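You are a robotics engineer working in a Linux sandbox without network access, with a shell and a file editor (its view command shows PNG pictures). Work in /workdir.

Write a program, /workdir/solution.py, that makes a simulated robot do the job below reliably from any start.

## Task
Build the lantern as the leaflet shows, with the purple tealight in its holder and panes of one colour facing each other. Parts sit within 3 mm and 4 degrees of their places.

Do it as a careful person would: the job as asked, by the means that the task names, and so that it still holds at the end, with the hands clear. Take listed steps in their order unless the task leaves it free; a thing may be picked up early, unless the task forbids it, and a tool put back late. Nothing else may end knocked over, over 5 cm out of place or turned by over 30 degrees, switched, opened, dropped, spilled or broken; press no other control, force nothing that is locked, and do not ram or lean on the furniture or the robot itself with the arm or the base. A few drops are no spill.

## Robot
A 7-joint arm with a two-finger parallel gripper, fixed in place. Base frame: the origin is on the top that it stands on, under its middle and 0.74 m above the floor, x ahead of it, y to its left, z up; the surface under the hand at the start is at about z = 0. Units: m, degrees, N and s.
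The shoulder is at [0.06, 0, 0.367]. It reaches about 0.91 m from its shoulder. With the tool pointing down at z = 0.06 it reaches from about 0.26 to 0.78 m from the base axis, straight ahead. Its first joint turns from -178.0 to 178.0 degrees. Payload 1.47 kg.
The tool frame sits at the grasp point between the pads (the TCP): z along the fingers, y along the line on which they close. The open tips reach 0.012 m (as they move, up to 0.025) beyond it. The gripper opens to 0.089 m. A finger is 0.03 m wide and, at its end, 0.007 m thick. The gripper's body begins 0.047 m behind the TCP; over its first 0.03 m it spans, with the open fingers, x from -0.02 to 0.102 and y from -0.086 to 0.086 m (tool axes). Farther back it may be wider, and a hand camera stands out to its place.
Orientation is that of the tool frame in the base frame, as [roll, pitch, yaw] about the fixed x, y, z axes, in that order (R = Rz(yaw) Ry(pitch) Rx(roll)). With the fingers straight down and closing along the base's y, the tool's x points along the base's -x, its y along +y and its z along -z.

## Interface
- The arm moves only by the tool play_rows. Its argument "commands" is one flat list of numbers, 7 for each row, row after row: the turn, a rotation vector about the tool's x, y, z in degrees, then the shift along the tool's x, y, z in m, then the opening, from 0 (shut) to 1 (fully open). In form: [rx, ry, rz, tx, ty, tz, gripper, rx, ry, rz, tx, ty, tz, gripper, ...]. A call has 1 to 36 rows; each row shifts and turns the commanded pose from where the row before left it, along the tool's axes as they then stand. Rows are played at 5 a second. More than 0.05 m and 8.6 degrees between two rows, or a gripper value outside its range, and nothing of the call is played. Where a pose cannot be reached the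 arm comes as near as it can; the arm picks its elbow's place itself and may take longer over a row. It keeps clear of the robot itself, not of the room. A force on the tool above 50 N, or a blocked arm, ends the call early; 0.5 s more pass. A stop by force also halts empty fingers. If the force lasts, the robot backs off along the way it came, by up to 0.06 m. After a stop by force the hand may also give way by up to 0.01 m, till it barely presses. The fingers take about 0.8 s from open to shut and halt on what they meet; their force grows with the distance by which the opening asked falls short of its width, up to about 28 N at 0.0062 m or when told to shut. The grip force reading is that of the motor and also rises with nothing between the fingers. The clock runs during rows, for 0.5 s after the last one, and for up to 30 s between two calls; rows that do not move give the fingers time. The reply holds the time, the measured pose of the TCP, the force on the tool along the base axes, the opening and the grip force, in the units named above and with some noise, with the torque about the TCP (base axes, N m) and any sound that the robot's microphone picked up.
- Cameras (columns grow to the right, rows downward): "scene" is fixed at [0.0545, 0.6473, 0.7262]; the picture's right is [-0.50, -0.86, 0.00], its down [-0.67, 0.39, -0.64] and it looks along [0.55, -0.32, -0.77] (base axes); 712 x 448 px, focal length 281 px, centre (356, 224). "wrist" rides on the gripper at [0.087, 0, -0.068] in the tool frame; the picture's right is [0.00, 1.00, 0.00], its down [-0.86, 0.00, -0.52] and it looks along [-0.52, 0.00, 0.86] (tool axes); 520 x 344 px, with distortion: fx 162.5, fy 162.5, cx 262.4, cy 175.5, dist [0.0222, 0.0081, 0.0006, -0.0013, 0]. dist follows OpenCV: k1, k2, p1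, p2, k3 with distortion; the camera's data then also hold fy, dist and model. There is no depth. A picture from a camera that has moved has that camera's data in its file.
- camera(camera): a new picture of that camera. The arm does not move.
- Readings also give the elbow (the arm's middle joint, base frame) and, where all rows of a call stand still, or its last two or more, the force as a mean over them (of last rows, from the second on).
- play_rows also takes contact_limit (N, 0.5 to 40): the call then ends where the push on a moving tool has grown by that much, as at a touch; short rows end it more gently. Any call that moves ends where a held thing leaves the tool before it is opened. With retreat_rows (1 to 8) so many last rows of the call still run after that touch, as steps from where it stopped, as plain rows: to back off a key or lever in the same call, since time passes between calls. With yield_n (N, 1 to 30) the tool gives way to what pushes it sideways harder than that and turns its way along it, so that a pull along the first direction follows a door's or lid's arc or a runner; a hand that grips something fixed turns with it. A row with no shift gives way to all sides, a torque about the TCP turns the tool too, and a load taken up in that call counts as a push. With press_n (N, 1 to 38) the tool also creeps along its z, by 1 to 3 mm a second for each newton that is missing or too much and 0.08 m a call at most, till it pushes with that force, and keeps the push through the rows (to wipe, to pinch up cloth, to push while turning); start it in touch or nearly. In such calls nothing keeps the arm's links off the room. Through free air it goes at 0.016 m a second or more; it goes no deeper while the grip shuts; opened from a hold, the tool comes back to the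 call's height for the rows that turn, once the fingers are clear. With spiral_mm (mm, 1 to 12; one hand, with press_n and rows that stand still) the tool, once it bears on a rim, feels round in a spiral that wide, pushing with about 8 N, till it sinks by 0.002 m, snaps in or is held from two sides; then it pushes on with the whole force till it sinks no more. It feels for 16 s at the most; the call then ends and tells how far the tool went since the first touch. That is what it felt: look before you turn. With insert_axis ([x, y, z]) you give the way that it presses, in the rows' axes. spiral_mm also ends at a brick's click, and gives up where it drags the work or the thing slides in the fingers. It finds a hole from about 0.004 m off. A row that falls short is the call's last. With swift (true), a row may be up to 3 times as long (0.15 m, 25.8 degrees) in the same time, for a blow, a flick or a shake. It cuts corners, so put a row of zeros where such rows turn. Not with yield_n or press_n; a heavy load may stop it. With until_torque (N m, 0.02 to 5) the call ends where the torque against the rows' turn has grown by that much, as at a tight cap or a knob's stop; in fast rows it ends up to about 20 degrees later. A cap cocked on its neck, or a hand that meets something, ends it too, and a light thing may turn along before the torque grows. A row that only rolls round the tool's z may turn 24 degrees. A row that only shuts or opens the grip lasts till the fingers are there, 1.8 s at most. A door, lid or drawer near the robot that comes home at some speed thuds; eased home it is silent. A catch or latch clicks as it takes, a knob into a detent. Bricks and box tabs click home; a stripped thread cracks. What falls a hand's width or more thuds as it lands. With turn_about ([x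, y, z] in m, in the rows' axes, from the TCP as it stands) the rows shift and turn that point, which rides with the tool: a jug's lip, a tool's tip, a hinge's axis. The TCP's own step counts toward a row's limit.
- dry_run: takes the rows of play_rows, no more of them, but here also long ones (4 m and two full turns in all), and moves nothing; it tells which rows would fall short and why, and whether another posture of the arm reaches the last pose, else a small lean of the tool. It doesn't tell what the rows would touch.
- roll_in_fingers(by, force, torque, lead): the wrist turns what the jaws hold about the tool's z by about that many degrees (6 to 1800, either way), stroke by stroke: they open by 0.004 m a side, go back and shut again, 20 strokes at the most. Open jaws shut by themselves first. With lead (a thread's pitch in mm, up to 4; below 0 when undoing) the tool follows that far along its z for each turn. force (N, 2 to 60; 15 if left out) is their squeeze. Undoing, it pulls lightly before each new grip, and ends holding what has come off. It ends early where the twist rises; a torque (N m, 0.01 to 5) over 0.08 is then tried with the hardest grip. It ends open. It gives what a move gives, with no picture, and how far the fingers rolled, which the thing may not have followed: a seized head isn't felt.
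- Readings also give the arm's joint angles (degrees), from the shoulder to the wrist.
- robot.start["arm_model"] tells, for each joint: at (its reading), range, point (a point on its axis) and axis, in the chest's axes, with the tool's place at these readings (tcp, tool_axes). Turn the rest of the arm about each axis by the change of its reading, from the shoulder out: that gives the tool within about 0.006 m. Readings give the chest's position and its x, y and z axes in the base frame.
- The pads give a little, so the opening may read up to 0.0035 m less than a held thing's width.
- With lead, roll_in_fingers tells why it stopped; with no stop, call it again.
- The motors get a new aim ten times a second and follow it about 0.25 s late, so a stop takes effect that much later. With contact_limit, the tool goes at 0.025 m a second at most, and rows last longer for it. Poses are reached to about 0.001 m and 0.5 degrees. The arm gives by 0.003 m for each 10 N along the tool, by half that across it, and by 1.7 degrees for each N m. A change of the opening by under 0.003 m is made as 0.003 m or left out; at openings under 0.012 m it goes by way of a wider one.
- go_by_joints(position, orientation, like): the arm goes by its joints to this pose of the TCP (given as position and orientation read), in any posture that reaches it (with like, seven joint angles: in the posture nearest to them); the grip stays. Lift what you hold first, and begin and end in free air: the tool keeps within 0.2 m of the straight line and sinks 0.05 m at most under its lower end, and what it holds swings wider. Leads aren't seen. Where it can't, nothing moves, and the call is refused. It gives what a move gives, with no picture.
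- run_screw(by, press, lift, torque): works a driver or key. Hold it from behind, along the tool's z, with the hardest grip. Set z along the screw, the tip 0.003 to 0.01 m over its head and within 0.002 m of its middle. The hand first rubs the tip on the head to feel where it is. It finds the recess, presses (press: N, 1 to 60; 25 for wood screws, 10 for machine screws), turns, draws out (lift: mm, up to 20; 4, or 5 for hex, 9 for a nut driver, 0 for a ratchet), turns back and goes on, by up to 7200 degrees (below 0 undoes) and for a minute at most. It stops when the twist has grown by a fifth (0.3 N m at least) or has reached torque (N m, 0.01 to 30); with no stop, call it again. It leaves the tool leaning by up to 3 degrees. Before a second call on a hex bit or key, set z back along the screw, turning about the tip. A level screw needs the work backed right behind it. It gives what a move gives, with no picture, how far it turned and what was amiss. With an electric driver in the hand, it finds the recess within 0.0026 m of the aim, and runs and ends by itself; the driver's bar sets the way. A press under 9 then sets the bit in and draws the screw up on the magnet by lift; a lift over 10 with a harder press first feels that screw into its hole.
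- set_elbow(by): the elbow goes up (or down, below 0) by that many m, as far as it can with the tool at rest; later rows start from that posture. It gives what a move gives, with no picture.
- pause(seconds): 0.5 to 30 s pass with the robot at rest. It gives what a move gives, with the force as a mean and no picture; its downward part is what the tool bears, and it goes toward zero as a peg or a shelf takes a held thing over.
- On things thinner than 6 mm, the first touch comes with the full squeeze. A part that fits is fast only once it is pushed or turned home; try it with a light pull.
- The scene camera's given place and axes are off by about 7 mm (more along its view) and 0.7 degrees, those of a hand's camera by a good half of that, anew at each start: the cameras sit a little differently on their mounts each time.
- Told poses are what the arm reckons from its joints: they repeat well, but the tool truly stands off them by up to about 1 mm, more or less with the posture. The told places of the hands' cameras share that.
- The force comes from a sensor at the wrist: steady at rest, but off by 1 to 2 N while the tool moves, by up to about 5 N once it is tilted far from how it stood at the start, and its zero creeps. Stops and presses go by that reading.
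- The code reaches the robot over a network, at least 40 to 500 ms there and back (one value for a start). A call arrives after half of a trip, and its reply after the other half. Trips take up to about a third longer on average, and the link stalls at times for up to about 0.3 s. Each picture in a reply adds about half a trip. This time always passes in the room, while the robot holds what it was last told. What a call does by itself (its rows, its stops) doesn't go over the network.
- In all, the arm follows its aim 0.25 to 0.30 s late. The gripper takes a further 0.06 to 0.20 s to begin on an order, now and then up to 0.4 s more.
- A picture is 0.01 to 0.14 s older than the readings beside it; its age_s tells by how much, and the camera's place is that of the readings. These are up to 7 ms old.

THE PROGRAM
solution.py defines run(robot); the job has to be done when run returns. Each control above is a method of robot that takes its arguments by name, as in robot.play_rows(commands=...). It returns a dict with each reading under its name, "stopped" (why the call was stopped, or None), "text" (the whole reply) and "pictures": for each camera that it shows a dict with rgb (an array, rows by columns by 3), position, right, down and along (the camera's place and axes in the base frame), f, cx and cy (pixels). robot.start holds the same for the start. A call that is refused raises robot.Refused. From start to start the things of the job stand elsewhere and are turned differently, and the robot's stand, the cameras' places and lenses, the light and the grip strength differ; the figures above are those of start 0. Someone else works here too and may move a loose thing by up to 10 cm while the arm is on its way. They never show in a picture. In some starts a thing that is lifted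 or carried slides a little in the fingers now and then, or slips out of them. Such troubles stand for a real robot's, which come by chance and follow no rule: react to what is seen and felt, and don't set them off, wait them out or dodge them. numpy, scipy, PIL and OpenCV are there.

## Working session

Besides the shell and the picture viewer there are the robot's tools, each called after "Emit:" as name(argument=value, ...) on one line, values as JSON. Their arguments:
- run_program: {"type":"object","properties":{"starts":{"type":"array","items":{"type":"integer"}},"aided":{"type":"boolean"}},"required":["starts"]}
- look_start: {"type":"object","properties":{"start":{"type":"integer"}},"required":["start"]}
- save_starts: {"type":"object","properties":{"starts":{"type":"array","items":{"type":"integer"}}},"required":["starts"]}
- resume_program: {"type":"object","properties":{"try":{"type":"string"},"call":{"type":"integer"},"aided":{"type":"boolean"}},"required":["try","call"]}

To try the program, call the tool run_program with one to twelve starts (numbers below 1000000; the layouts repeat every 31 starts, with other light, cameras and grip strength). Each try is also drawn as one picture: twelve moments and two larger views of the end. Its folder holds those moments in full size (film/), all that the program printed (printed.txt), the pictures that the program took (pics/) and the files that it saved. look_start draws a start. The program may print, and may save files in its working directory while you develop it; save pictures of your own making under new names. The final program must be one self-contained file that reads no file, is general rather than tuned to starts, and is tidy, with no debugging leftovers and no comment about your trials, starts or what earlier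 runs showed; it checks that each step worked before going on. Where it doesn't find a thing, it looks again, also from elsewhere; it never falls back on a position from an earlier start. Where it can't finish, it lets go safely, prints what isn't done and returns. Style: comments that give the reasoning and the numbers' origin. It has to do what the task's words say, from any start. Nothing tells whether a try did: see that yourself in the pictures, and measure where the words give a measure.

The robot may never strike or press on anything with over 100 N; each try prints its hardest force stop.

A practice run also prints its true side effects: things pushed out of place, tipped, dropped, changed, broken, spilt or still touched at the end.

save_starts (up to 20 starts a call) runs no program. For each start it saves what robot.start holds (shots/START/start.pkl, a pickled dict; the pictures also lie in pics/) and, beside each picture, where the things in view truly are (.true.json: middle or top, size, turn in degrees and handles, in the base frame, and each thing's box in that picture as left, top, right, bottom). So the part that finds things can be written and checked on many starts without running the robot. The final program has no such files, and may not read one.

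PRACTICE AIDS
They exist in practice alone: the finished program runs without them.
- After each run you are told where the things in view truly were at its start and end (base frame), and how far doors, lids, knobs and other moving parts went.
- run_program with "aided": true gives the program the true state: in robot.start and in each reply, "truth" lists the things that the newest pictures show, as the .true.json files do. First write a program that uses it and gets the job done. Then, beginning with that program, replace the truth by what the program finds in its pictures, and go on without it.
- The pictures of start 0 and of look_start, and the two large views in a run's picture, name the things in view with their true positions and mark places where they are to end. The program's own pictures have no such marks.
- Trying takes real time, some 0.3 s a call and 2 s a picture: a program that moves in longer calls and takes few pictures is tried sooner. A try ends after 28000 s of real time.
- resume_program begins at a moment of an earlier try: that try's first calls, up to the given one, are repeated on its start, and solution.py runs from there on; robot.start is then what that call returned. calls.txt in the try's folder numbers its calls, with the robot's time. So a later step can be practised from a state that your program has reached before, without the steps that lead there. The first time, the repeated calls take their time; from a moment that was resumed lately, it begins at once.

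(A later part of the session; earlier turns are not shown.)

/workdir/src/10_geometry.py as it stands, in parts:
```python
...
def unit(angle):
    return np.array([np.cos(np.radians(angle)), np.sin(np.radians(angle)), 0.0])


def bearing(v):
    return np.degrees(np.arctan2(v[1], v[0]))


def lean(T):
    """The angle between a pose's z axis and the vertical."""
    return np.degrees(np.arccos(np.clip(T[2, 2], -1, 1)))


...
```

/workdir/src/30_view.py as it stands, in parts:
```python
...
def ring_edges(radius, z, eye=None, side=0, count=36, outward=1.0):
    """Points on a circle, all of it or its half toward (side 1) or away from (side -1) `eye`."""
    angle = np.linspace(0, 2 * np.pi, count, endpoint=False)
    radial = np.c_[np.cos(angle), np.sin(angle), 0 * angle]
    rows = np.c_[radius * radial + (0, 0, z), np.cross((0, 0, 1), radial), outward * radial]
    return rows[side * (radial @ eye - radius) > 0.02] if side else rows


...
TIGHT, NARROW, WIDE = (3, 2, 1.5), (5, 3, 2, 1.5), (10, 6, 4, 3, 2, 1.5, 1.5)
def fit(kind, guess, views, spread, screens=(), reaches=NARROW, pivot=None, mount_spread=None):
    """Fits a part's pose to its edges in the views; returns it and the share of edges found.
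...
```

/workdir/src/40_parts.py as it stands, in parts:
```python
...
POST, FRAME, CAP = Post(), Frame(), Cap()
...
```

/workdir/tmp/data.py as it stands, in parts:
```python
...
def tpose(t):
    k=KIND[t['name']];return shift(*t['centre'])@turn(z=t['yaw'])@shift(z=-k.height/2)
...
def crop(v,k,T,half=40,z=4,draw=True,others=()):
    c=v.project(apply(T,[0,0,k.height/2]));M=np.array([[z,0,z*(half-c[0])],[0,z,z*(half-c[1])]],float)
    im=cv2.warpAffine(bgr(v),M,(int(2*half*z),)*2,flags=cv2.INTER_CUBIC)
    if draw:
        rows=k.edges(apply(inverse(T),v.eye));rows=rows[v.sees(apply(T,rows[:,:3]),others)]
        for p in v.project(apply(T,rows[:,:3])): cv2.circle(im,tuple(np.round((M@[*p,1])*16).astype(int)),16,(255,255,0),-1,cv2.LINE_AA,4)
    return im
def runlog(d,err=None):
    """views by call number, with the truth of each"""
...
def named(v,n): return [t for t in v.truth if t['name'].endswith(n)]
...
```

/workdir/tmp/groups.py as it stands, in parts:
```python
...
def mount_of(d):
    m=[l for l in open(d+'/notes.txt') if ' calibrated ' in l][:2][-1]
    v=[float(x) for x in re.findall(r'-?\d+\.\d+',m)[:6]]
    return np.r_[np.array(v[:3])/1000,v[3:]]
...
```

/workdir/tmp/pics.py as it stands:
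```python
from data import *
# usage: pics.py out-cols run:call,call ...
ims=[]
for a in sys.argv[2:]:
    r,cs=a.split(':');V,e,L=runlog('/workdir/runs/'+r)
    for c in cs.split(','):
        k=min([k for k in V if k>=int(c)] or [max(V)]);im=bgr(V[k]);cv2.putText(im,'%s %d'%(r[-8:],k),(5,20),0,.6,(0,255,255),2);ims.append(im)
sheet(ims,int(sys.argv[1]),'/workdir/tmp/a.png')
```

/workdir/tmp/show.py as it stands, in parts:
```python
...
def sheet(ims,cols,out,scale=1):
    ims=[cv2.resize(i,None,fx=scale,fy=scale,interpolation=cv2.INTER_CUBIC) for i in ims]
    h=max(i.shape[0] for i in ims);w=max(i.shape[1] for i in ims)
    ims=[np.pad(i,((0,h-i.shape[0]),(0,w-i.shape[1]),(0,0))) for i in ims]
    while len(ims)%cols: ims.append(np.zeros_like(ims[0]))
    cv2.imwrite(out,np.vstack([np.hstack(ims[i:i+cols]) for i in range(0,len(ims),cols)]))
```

View /workdir/tmp/a.png

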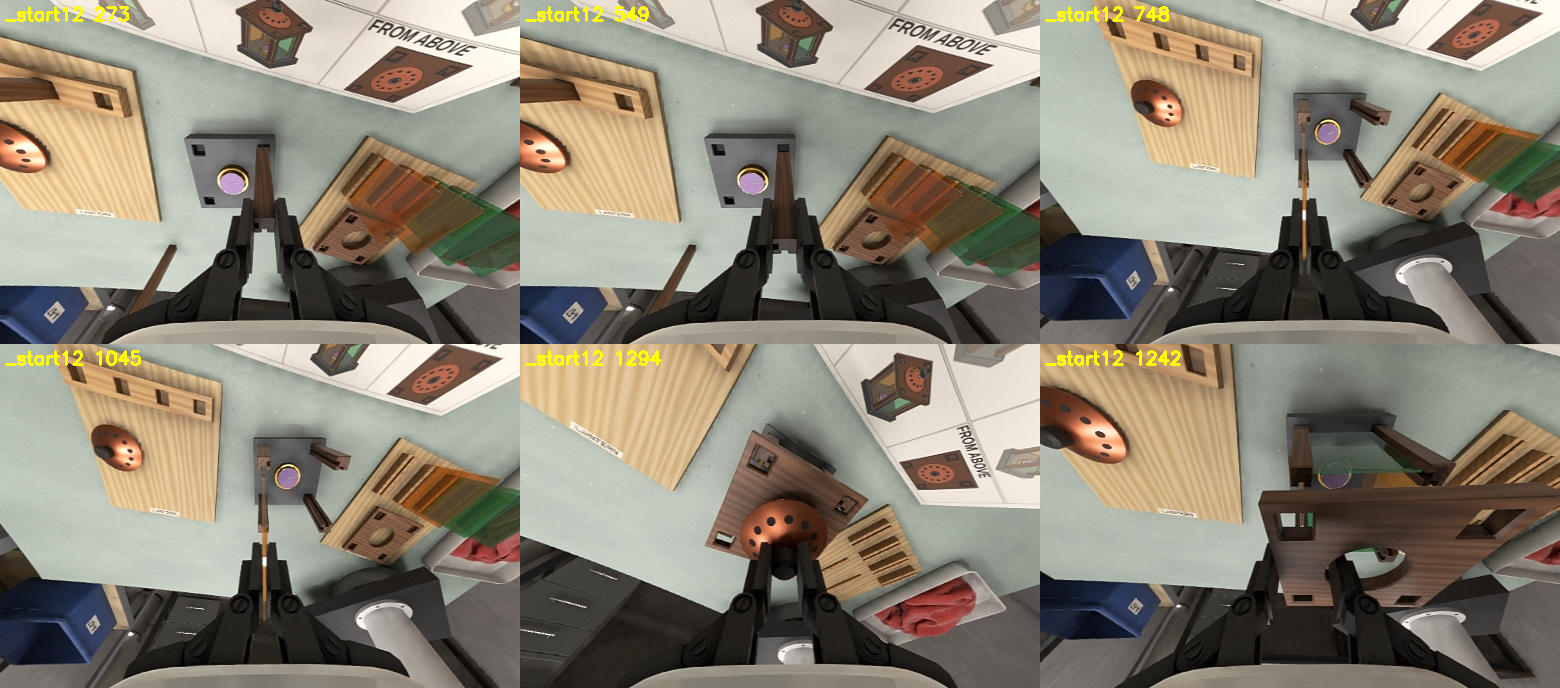

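```bash
cd /workdir && for k in holder tealight cap "top frame"; do echo "$k: $(grep -h "measured $k" runs/019_*/notes.txt | sed 's/.*measured [a-z ]*//; s/ [0-9]$//' | tr '\n' ' ')"; done; for k in holder tealight "top frame" cap orange green; do echo "sits $k: $(grep -h "sits $k" runs/019_*/notes.txt | sed 's/.*sits [a-z ]*//' | awk '{print $1}' | sort -n | tr '\n' ' ')"; done; echo racked; grep -h "racked" runs/019_*/notes.txt | awk '{print $3,$4,$5,$6,$7,$8}' | sort -n | awk 'NR<=8 || NR%8==0' | tr '\n' ';'; echo; grep -h "    grooves" runs/019_*/notes.txt | awk '$4=="False"' | tr '\n' ';'; echo; grep -c pinch runs/019_*/notes.txt | tr '\n' ' '; grep -h "found fixed" runs/019_*/notes.txt | awk 'NR%2' | cut -c1-140; for s in 1 5; do grep -B4 -A1 SETB runs/019_start$s/notes.txt | cut -c1-130 | head -24; done
```

```text
holder: 0.88 <0 1 1 L15/14> 0.82 <0 -1 1 L1/0> 0.96 <0 1 1 L1/0> 0.79 <0 -1 1 L3/0> 0.98 <0 1 1 L1/0> 0.79 <0 0 1 L18/17> 0.87 <0 0 0 L1/0> 0.88 <0 -1 1 L17/16> 
tealight: 0.94 <0 0 0 L0/0> 0.86 <0 -1 -1 L2/0> 0.93 <0 0 0 L23/21> 0.94 <0 0 0 L23/21> 0.94 <0 0 0 L23/21> 0.92 <0 0 0 L1/0> 0.93 <-1 0 -1 L22/20> 1.00 <0 -1 0 L0/0> 0.93 <0 0 0 L0/0> 0.94 <0 0 0 L1/0> 
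cap: 0.70 <0 -2 -2 L10/0> 0.71 <0 -1 0 L2/0> 0.74 <-1 1 1 L1/0> 0.67 <0 -1 0 L2/0> 0.72 <0 -1 2 L15/15> 0.72 <-1 0 0 L1/0> 0.67 <0 0 0 L1/0> 0.76 <0 1 0 L1/0> 0.72 <-1 0 0 L1/0> 
top frame: 0.89 <0 1 0 L0/0 y0.3> 0.84 <0 0 0 L0/0 y0.4> 0.82 <0 0 -1 L0/0 y-0.6> 0.87 <0 0 -1 L0/0 y-0.0> 0.86 <0 0 0 L0/0 y-0.4> 0.85 <0 0 -1 L0/0 y0.1> 0.91 <-1 0 0 L0/0 y-0.5> 0.90 <0 0 0 L0/0 y0.0> 0.83 <0 1 -1 L0/0 y0.4> 0.81 <0 0 0 L0/0 y-0.4> 
sits holder: 0.91 0.91 0.91 0.92 0.92 0.93 0.95 0.96 
sits tealight: 0.92 0.92 0.92 0.93 0.94 0.96 0.97 0.97 
sits top frame: 0.17 0.18 0.19 0.31 0.44 0.67 0.67 0.70 0.71 0.75 0.77 0.79 
sits cap: 0.38 0.46 0.46 0.49 0.49 0.49 0.55 0.56 0.62 
sits orange: -0.02 -0.02 0.23 0.25 0.37 0.47 0.50 0.61 0.62 0.83 0.93 0.94 1.13 1.17 1.17 1.18 1.20 1.31 
sits green: 0.27 0.28 0.35 0.47 0.52 0.59 0.63 0.70 0.75 0.79 0.85 0.89 0.95 0.99 1.02 1.20 
racked
0.54 <-1 0 -1 L1/2 y-0.2>;0.57 <-1 0 -1 L2/2 y-0.4>;0.57 <-1 0 -1 L2/2 y-0.6>;0.61 <1 0 -1 L2/2 y-0.6>;0.63 <-1 1 -1 L1/2 y0.3>;0.63 <0 0 -1 L2/2 y-0.0>;0.64 <-1 1 0 L1/2 y-0.5>;0.64 <0 0 -1 L2/2 y-0.0>;0.66 <0 0 -1 L2/2 y-0.5>;0.72 <-1 1 -1 L2/2 y-0.3>;0.75 <-1 0 -1 L2/2 y-0.0>;0.82 <0 -1 0 L0/0 y90.1>;0.86 <-1 0 0 L0/0 y-89.9>;0.90 <0 0 0 L0/0 y0.2>;0.93 <0 -1 0 L0/0 y90.1>;
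335     grooves 0.00 False;424     grooves 0.10 False;478     grooves 0.06 False;524     grooves 0.04 False;
runs/019_start0/notes.txt:2 runs/019_start1/notes.txt:0 runs/019_start12/notes.txt:2 runs/019_start15/notes.txt:3 runs/019_start2/notes.txt:0 runs/019_start3/notes.txt:0 runs/019_start5/notes.txt:2 runs/019_start6/notes.txt:0 23 found fixed 0.12/<-15 19 4 L1/0 y0.2> 0.40/<0 1 -8 L0/0 y0.0> 0.29/<0 0 -9 L0/0 y0.2>
23 found fixed 0.13/<-18 17 3 L1/0 y0.4> 0.36/<0 0 -8 L0/0 y-0.3> 0.25/<-1 0 -9 L0/0 y-0.2>
416 found fixed 0.11/<-18 16 4 L0/0 y0.0> 0.48/<2 0 -8 L0/0 y-0.5> 0.22/<0 2 -9 L0/0 y-0.4>
933 found fixed 0.13/<-19 15 3 L1/0 y0.0> 0.51/<1 -1 -8 L0/0 y-0.4> 0.46/<-1 2 -9 L0/0 y-0.6>
517 found fixed 0.12/<-16 18 3 L1/0 y-0.2> 0.44/<0 2 -8 L0/0 y0.7> 0.30/<-1 -1 -9 L0/0 y-0.2>
24 found fixed 0.13/<-25 1 4 L1/0 y-0.2> 0.37/<-1 1 -8 L0/0 y0.1> 0.29/<0 -1 -9 L0/0 y0.4>
779 found fixed 0.15/<-25 1 4 L1/0 y-0.3> 0.53/<-1 0 -9 L0/0 y0.1> 0.40/<0 -1 -9 L0/0 y-0.2>
22 found fixed 0.15/<-18 16 4 L0/0 y0.2> 0.40/<0 0 -8 L0/0 y0.2> 0.30/<-1 -1 -9 L0/0 y-0.2>
677 found fixed 0.16/<-18 15 3 L1/0 y-0.3> 0.56/<0 1 -8 L0/0 y0.1> 0.37/<0 1 -9 L0/0 y0.3>
292   expect [-0.5 1.3 -1.1] 0.79
294   gripped 16.10 [-0.1 0.2 0.7] [-0.1 0.1 -0.1] [0.0 0.0 -0.1 -0.1 -0.1 0.0]
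295   drawn 0 [-0.2 -0.1 0.2 0.1 -0.3 -0.1]
296   drawn 0 [-0.2 -0.5 0.0 0.7 -0.3 0.1]
302 SETBACK the arm stopped on its way (the held thing left the tool; the commanded pose is now the measured one)
328 found base 0.37/<1 1 0 L0/0 y-0.5>
--
381   plans 21 1.78
381 pick post tool lean 0.16 in part 0.00 at target 0.03 drop 0.00
386   expect [0.4 1.0 -1.4] 0.98
389   gripped 16.40 [0.2 -0.1 0.5] [-0.1 -0.1 -0.1] [0.0 0.1 0.0 -0.2 0.1 0.0]
393 SETBACK the arm stopped on its way (the held thing left the tool; the commanded pose is now the measured one)
416 found base 0.30/<1 1 0 L0/0 y-0.5>
--
438   plans 1 14.03
438 pick post tool lean 54.42 in part 50.00 at target 50.01 drop 0.00
444   expect [2.2 1.6 1.2] 0.87
448   gripped 22.40 [-0.2 0.2 0.3] [0.1 0.2 -0.0] [-0.3 -0.3 -0.1 0.2 -0.3 0.2]
448 SETBACK the jaws did not close on the post as they should
470 found base 0.32/<1 1 0 L0/0 y-0.5>
--
892   lantern moved [0.7 -1.0 0.1] -0.44 0.83 <0 0 -1 L0/0 y-0.0>
901   try 0 0 True height 4.38 [-0.2 1.0 -1.1]
910   lantern moved [-0.9 0.9 -0.0] 0.24 0.89 <0 0 -1 L0/0 y-0.7>
643   plans 1354 0.56
643 pick cap tool lean 0.00 in part 0.00 at target 0.02 drop 0.00
648   expect [-0.3 -0.1 0.5] 0.83
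650   gripped 19.50 [0.3 -0.2 0.2] [-0.1 -0.2 -0.1] [0.1 0.0 0.0 0.4 -0.3 -0.1]
651 SETBACK the arm stopped on its way (stopped in row 9: the held thing left the tool; the commanded pose is now the measured one
677 found base
```

```bash
cd /workdir/tmp && cat > q4.py <<'E'
from groups import *
ims=[]
for s,calls in ((0,(755,766)),(0,(790,799)),(6,(596,606))):
    d=f'/workdir/runs/019_start{s}';V,e,L=runlog(d,mount_of(d))
    for k in [k for k in V if calls[0]<=k<=calls[1]][:3]:
        t=named(V[k],'cap')[0];ims.append(crop(V[k],CAP,tpose(t),half=45,z=4))
sheet(ims,3,'/workdir/tmp/a.png')
E
python q4.py
```

```text
(no output)
```

View /workdir/tmp/a.png

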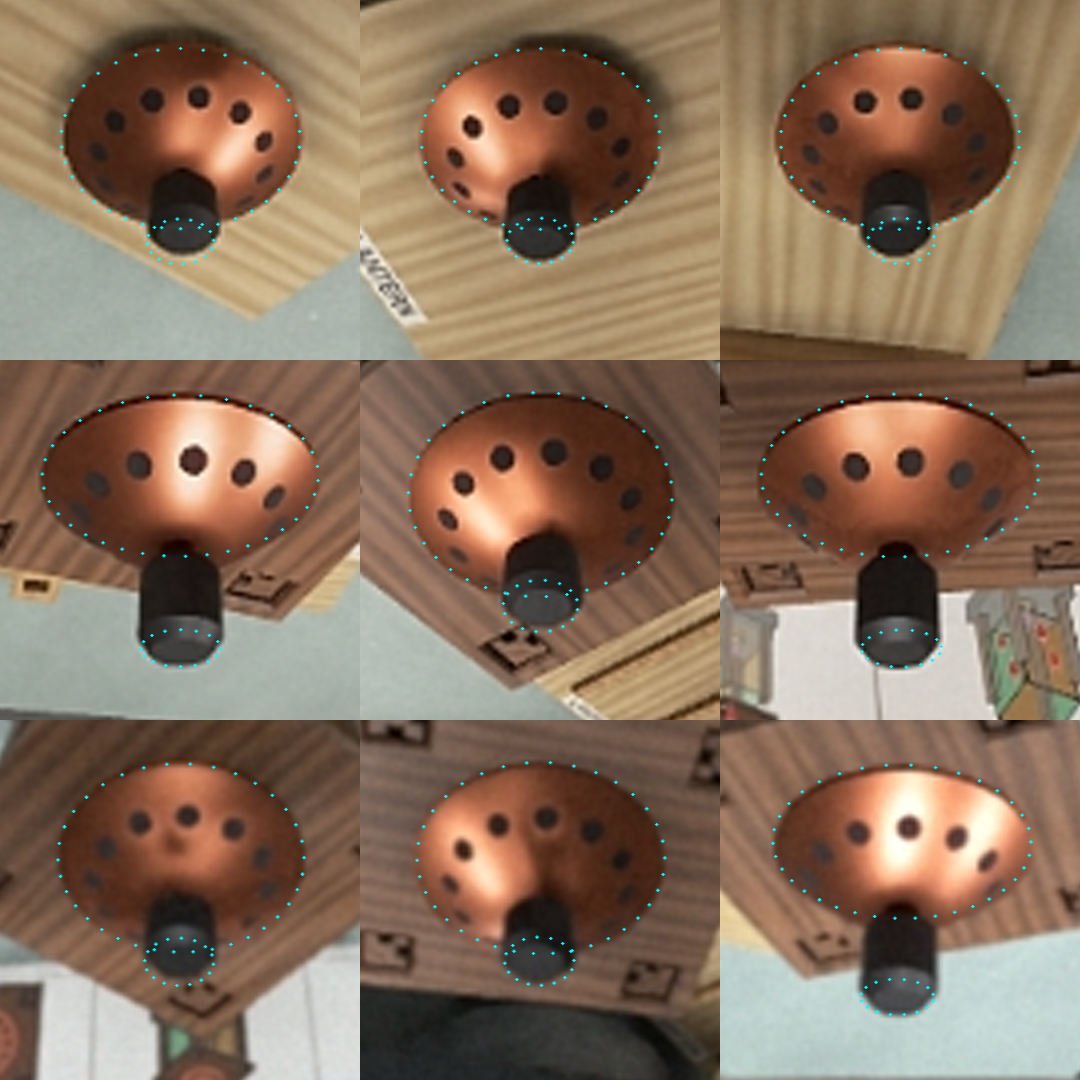

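```bash
cd /workdir/tmp && cat > q5.py <<'E'
from groups import *
S=[]
for d in sorted(glob.glob('/workdir/runs/019_*')):
    V,e,L=runlog(d,mount_of(d))
    for l in open(d+'/notes.txt'):
        if 'measured cap' in l or 'sits cap' in l:
            c=int(l.split()[0]);vs=[V[k] for k in V if k<=c][-3:];t=[t for v in vs for t in named(v,'cap')][-1]
            if t['tilt']<2: S.append((vs,tpose(t),'sits' in l))
def make(r,z,kr,tr,tz):
    def edges(eye):
        toward=unit(bearing(eye));side=np.cross((0,0,1),toward)
        rim=ring_edges(r,z);rim=rim[rim[:,6:]@toward>-0.8]
        sides=[[*(s*kr*side+(0,0,h)),0,0,1,*(s*side)] for s in (-1,1) for h in np.linspace(.031,.04,4)]
        return np.vstack([rim,sides,ring_edges(tr,tz,eye,-1,count=20)])
    return edges
def ev():
    o=[]
    for vs,T,sit in S:
        P,s=fit(CAP,T,vs,(.005,.005,.005,20,20,1),(),NARROW)
        P2,s2=fit(CAP,T,vs,(.002,.002,.0002,.3,.3,.3),(),TIGHT)
        o.append((s,s2,lean(P),(P-T)[2,3]*1000,np.linalg.norm((P-T)[:2,3])*1000,sit))
    o=np.array(o);return 'free %.2f con %.2f min %.2f/%.2f lean %.1f max %.1f dz %.1f dxy %.1f'%(*o[:,:2].mean(0),o[o[:,5]==0,1].min(),o[o[:,5]==1,1].min(),o[:,2].mean(),o[:,2].max(),o[:,3].mean(),o[:,4].mean())
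print('old',ev())
for p in [(.038,.008,.01,.009,.044),(.0375,.008,.01,.009,.044),(.037,.008,.01,.009,.044),(.0375,.009,.01,.009,.044),(.0375,.007,.01,.009,.044),(.037,.009,.01,.009,.044),(.0375,.008,.0095,.009,.044),(.0375,.008,.009,.009,.044),(.0375,.008,.0095,.008,.045),(.0375,.008,.0095,.007,.045),(.0375,.008,.0095,.0085,.0435)]:
    CAP.edges=make(*p);print(p,ev())
E
python q5.py
```

```text
old free 0.65 con 0.62 min 0.63/0.51 lean 1.1 max 2.2 dz 0.2 dxy 0.6
(0.038, 0.008, 0.01, 0.009, 0.044) free 0.80 con 0.78 min 0.73/0.68 lean 0.5 max 1.3 dz -0.1 dxy 0.6
(0.0375, 0.008, 0.01, 0.009, 0.044) free 0.74 con 0.68 min 0.60/0.57 lean 1.0 max 1.8 dz -0.2 dxy 0.6
(0.037, 0.008, 0.01, 0.009, 0.044) free 0.73 con 0.55 min 0.44/0.53 lean 2.2 max 3.2 dz -0.5 dxy 1.1
(0.0375, 0.009, 0.01, 0.009, 0.044) free 0.77 con 0.76 min 0.69/0.68 lean 0.3 max 0.9 dz -0.4 dxy 0.6
(0.0375, 0.007, 0.01, 0.009, 0.044) free 0.70 con 0.63 min 0.56/0.55 lean 1.8 max 3.0 dz 0.1 dxy 0.8
(0.037, 0.009, 0.01, 0.009, 0.044) free 0.71 con 0.63 min 0.51/0.56 lean 1.6 max 2.5 dz -0.7 dxy 0.8
(0.0375, 0.008, 0.0095, 0.009, 0.044) free 0.75 con 0.70 min 0.62/0.58 lean 1.0 max 2.0 dz -0.3 dxy 0.7
(0.0375, 0.008, 0.009, 0.009, 0.044) free 0.72 con 0.66 min 0.61/0.55 lean 1.0 max 1.9 dz -0.3 dxy 0.6
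(0.0375, 0.008, 0.0095, 0.008, 0.045) free 0.74 con 0.70 min 0.59/0.58 lean 1.0 max 2.1 dz -0.3 dxy 0.7
(0.0375, 0.008, 0.0095, 0.007, 0.045) free 0.78 con 0.74 min 0.67/0.60 lean 0.4 max 1.3 dz 0.4 dxy 0.6
(0.0375, 0.008, 0.0095, 0.0085, 0.0435) free 0.79 con 0.74 min 0.67/0.60 lean 0.3 max 0.9 dz 0.6 dxy 0.6
```

```bash
cd /workdir && sed -n '/^302 /,/^552 /p' runs/019_start1/notes.txt | grep -vE "found (h|t|c|o|g|f|b)|sits post|    grooves|lantern moved|drawn" | cut -c1-110; python tmp/pics.py 3 019_start1:340,344,386,430,434,444
```

```text
302 SETBACK the arm stopped on its way (the held thing left the tool; the commanded pose is now the measured o
328 found post 0.28145555 <2 1 0 L98/97>
342 measured post 0.94 <0 0 0 L97/97> 3
342   grooves 0.10 <0 0 0 L97/97>
342   plans 0
342   plans 39 5.37
342   plans 21 1.74
342 pick post tool lean 7.07 in part 90.00 at target 90.00 drop 0.00
346   expect [0.7 0.3 0.1] 0.92
350   gripped 16.10 [0.2 0.2 -0.0] [0.1 -0.1 0.0] [0.0 0.0 0.2 -0.1 0.0 0.0]
365   try 0 0 True height -0.27 [-1.0 0.2 -0.1]
381 measured post 0.80 <1 -1 0 L0/0 y-177.9> 3
381   grooves 0.54 <1 -1 0 L0/0 y-177.9>
381   plans 21 1.78
381 pick post tool lean 0.16 in part 0.00 at target 0.03 drop 0.00
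386   expect [0.4 1.0 -1.4] 0.98
389   gripped 16.40 [0.2 -0.1 0.5] [-0.1 -0.1 -0.1] [0.0 0.1 0.0 -0.2 0.1 0.0]
393 SETBACK the arm stopped on its way (the held thing left the tool; the commanded pose is now the measured o
416 found post 0.33086953 <0 2 -1 L76/78>
432 measured post 0.72 <-1 -1 -3 L79/78> 3
432   grooves 0.00 <-1 -1 0 L79/78>
436   grooves 0.07 <-1 -1 0 L79/78>
438   grooves 0.13 <-1 -1 0 L79/78>
438   plans 1 14.03
438 pick post tool lean 54.42 in part 50.00 at target 50.01 drop 0.00
444   expect [2.2 1.6 1.2] 0.87
448   gripped 22.40 [-0.2 0.2 0.3] [0.1 0.2 -0.0] [-0.3 -0.3 -0.1 0.2 -0.3 0.2]
448 SETBACK the jaws did not close on the post as they should
470 found post 0.2981268 <0 1 0 L78/78>
486 measured post 0.76 <-1 -1 1 L78/78> 3
486   grooves 0.15 <-1 -1 1 L78/78>
486   plans 0
486   plans 2 9.78
486   plans 21 2.32
486 pick post tool lean 25.88 in part 80.00 at target 80.00 drop 0.00
491   expect [-0.9 0.1 -0.4] 0.46
493   gripped 16.10 [-0.0 -0.1 0.3] [-0.1 -0.1 -0.1] [-0.1 -0.2 0.2 0.2 0.0 0.1]
511   try 0 0 True height -0.95 [0.3 0.3 0.7]
526 measured post 0.76 <0 -1 1 L0/180 y88.3> 3
526   grooves 0.61 <0 -1 1 L0/180 y88.3>
526   plans 21 2.30
526 pick post tool lean 0.29 in part 0.00 at target 0.03 drop 0.00
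531   expect [0.9 0.9 -1.2] 1.00
541   gripped 16.10 [0.6 -0.3 0.2] [-0.1 -0.1 0.1] [0.1 0.1 0.2 0.0 -0.1 0.0]
561   try 0 0 True height 1.73 [0.3 0.1 -0.1]
580 measured orange pane 0.70 <0 -1 -1 L2/2 y-1.1> 3
580   racked 0.68 <0 -1 -1 L2/2 y-0.5>
580   plans 112 2.08
580 pick orange pane tool lean 1.56 in part 0.00 at target 0.03 drop 0.00
585   expect [-1.5 -1.4 -0.2] 0.65
592   gripped 2.90 [-0.3 0.0 -0.1] [0.1 -0.1 0.0] [-0.3 -0.4 -0.1 -0.1 0.4 0.1]
600   tops [-0.4 -0.3] [-1.3 -0.8]
610   try 0 0 True height 114.94 [0.4 0.5 0.5]
617   try 1.50 0 True height 0.54 [0.3 0.7 0.6]
628   sits orange pane 0.61 <-1 1 -1 L0/0 y0.4>
640 measured orange pane 0.67 <0 0 -1 L2/2 y-0.8> 3
640   racked 0.64 <0 0 -1 L2/2 y-0.4>
640   plans 48 2.17
640 pick orange pane tool lean 1.72 in part 0.00 at target 0.04 drop 0.00
645   expect [-2.0 -1.9 -0.3] 0.45
655   gripped 2.90 [-0.4 0.2 0.1] [0.4 -0.0 0.0] [-0.4 -0.6 0.0 -0.4 0.5 0.3]
665   tops [-0.2 -0.1] [-0.1 -0.3]
670   try 0 0 True height 0.89 [0.6 0.7 0.2]
681   sits orange pane 1.20 <1 0 -1 L0/0 y-0.6>
689 measured green pane 0.65 <-1 0 0 L2/2 y-0.5> 3
689   racked 0.66 <-1 0 0 L2/2 y-0.4>
689   plans 64 1.99
689 pick green pane tool lean 1.69 in part 0.00 at target 0.04 drop 0.00
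694   expect [-0.3 -1.8 -0.6] 0.72
704   gripped 2.90 [-0.5 0.7 0.2] [0.5 -0.1 -0.1] [0.1 -0.2 0.1 -0.1 0.4 0.1]
715   tops [-0.6 -0.6] [-0.1 0.2]
727   try 0 0 True height 0.81 [0.6 0.3 0.1]
738   sits green pane 1.02 <0 -1 -1 L0/0 y0.4>
749 measured green pane 0.59 <-1 0 -1 L2/2 y-0.7> 3
749   racked 0.57 <-1 0 -1 L2/2 y-0.4>
749   plans 40 1.41
749 pick green pane tool lean 2.18 in part 0.00 at target 0.04 drop 0.00
754   expect [-0.5 -1.3 -0.1] 0.72
764   gripped 2.90 [0.7 -0.8 -0.1] [-0.0 -0.2 0.0] [0.9 0.4 0.6 0.3 -0.6 0.3]
775   tops [1.4 0.6] [0.5 0.2]
787   try 0 0 True height 4.72 [0.6 0.8 0.6]
798   sits green pane 1.20 <0 0 -1 L0/0 y0.4>
805 measured top frame 0.82 <0 0 -1 L0/0 y-0.6> 3
805   plans 24 3.02
805 pick top frame tool lean 19.63 in part 20.00 at target 20.05 drop 0.00
809   expect [-0.5 -0.9 -0.1] 0.61
813   gripped 34.10 [-0.2 0.2 0.1] [0.0 0.3 -0.1] [0.8 2.0 10.2 0.6 0.0 -0.7]
822   tops [-1.0 -0.6 0.3 0.1] [-0.3 0.1 0.1 0.7]
825   try 0 0 True height 12.64 [0.8 1.0 0.4]
834   try 1.50 0 True height 11.60 [0.5 1.2 -1.2]
841   try -1.50 0 True height 12.52 [1.2 1.2 -0.2]
851   try 0 1.50 True height 12.31 [1.0 1.2 0.0]
855   try 0 -1.50 True height 3.53 [0.8 1.7 -0.6]
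864   sits top frame 0.75 [1.1 -1.1 11.4] <0 1 -1 L0/0 y0.4>
876 measured cap 0.71 <0 -1 0 L2/0> 3
876   plans 1157 0.00
876 pick cap tool lean 0.00 in part 0.00 at target 0.05 drop 0.00
881   expect [0.6 0.8 1.1] 0.73
883   gripped 19.50 [0.2 0.2 -0.5] [-0.0 -0.1 -0.2] [0.0 0.1 0.1 0.3 0.0 0.0]
901   try 0 0 True height 4.38 [-0.2 1.0 -1.1]
910   sits cap 0.38 [1.3 -0.4 45.0] <-2 1 -1 L0/0>
910 SETBACK the cap is not seen in its place
940   sits cap 0.46 [1.1 -0.1 45.0] <-2 2 -1 L0/0>
941 cpu 128.19
```

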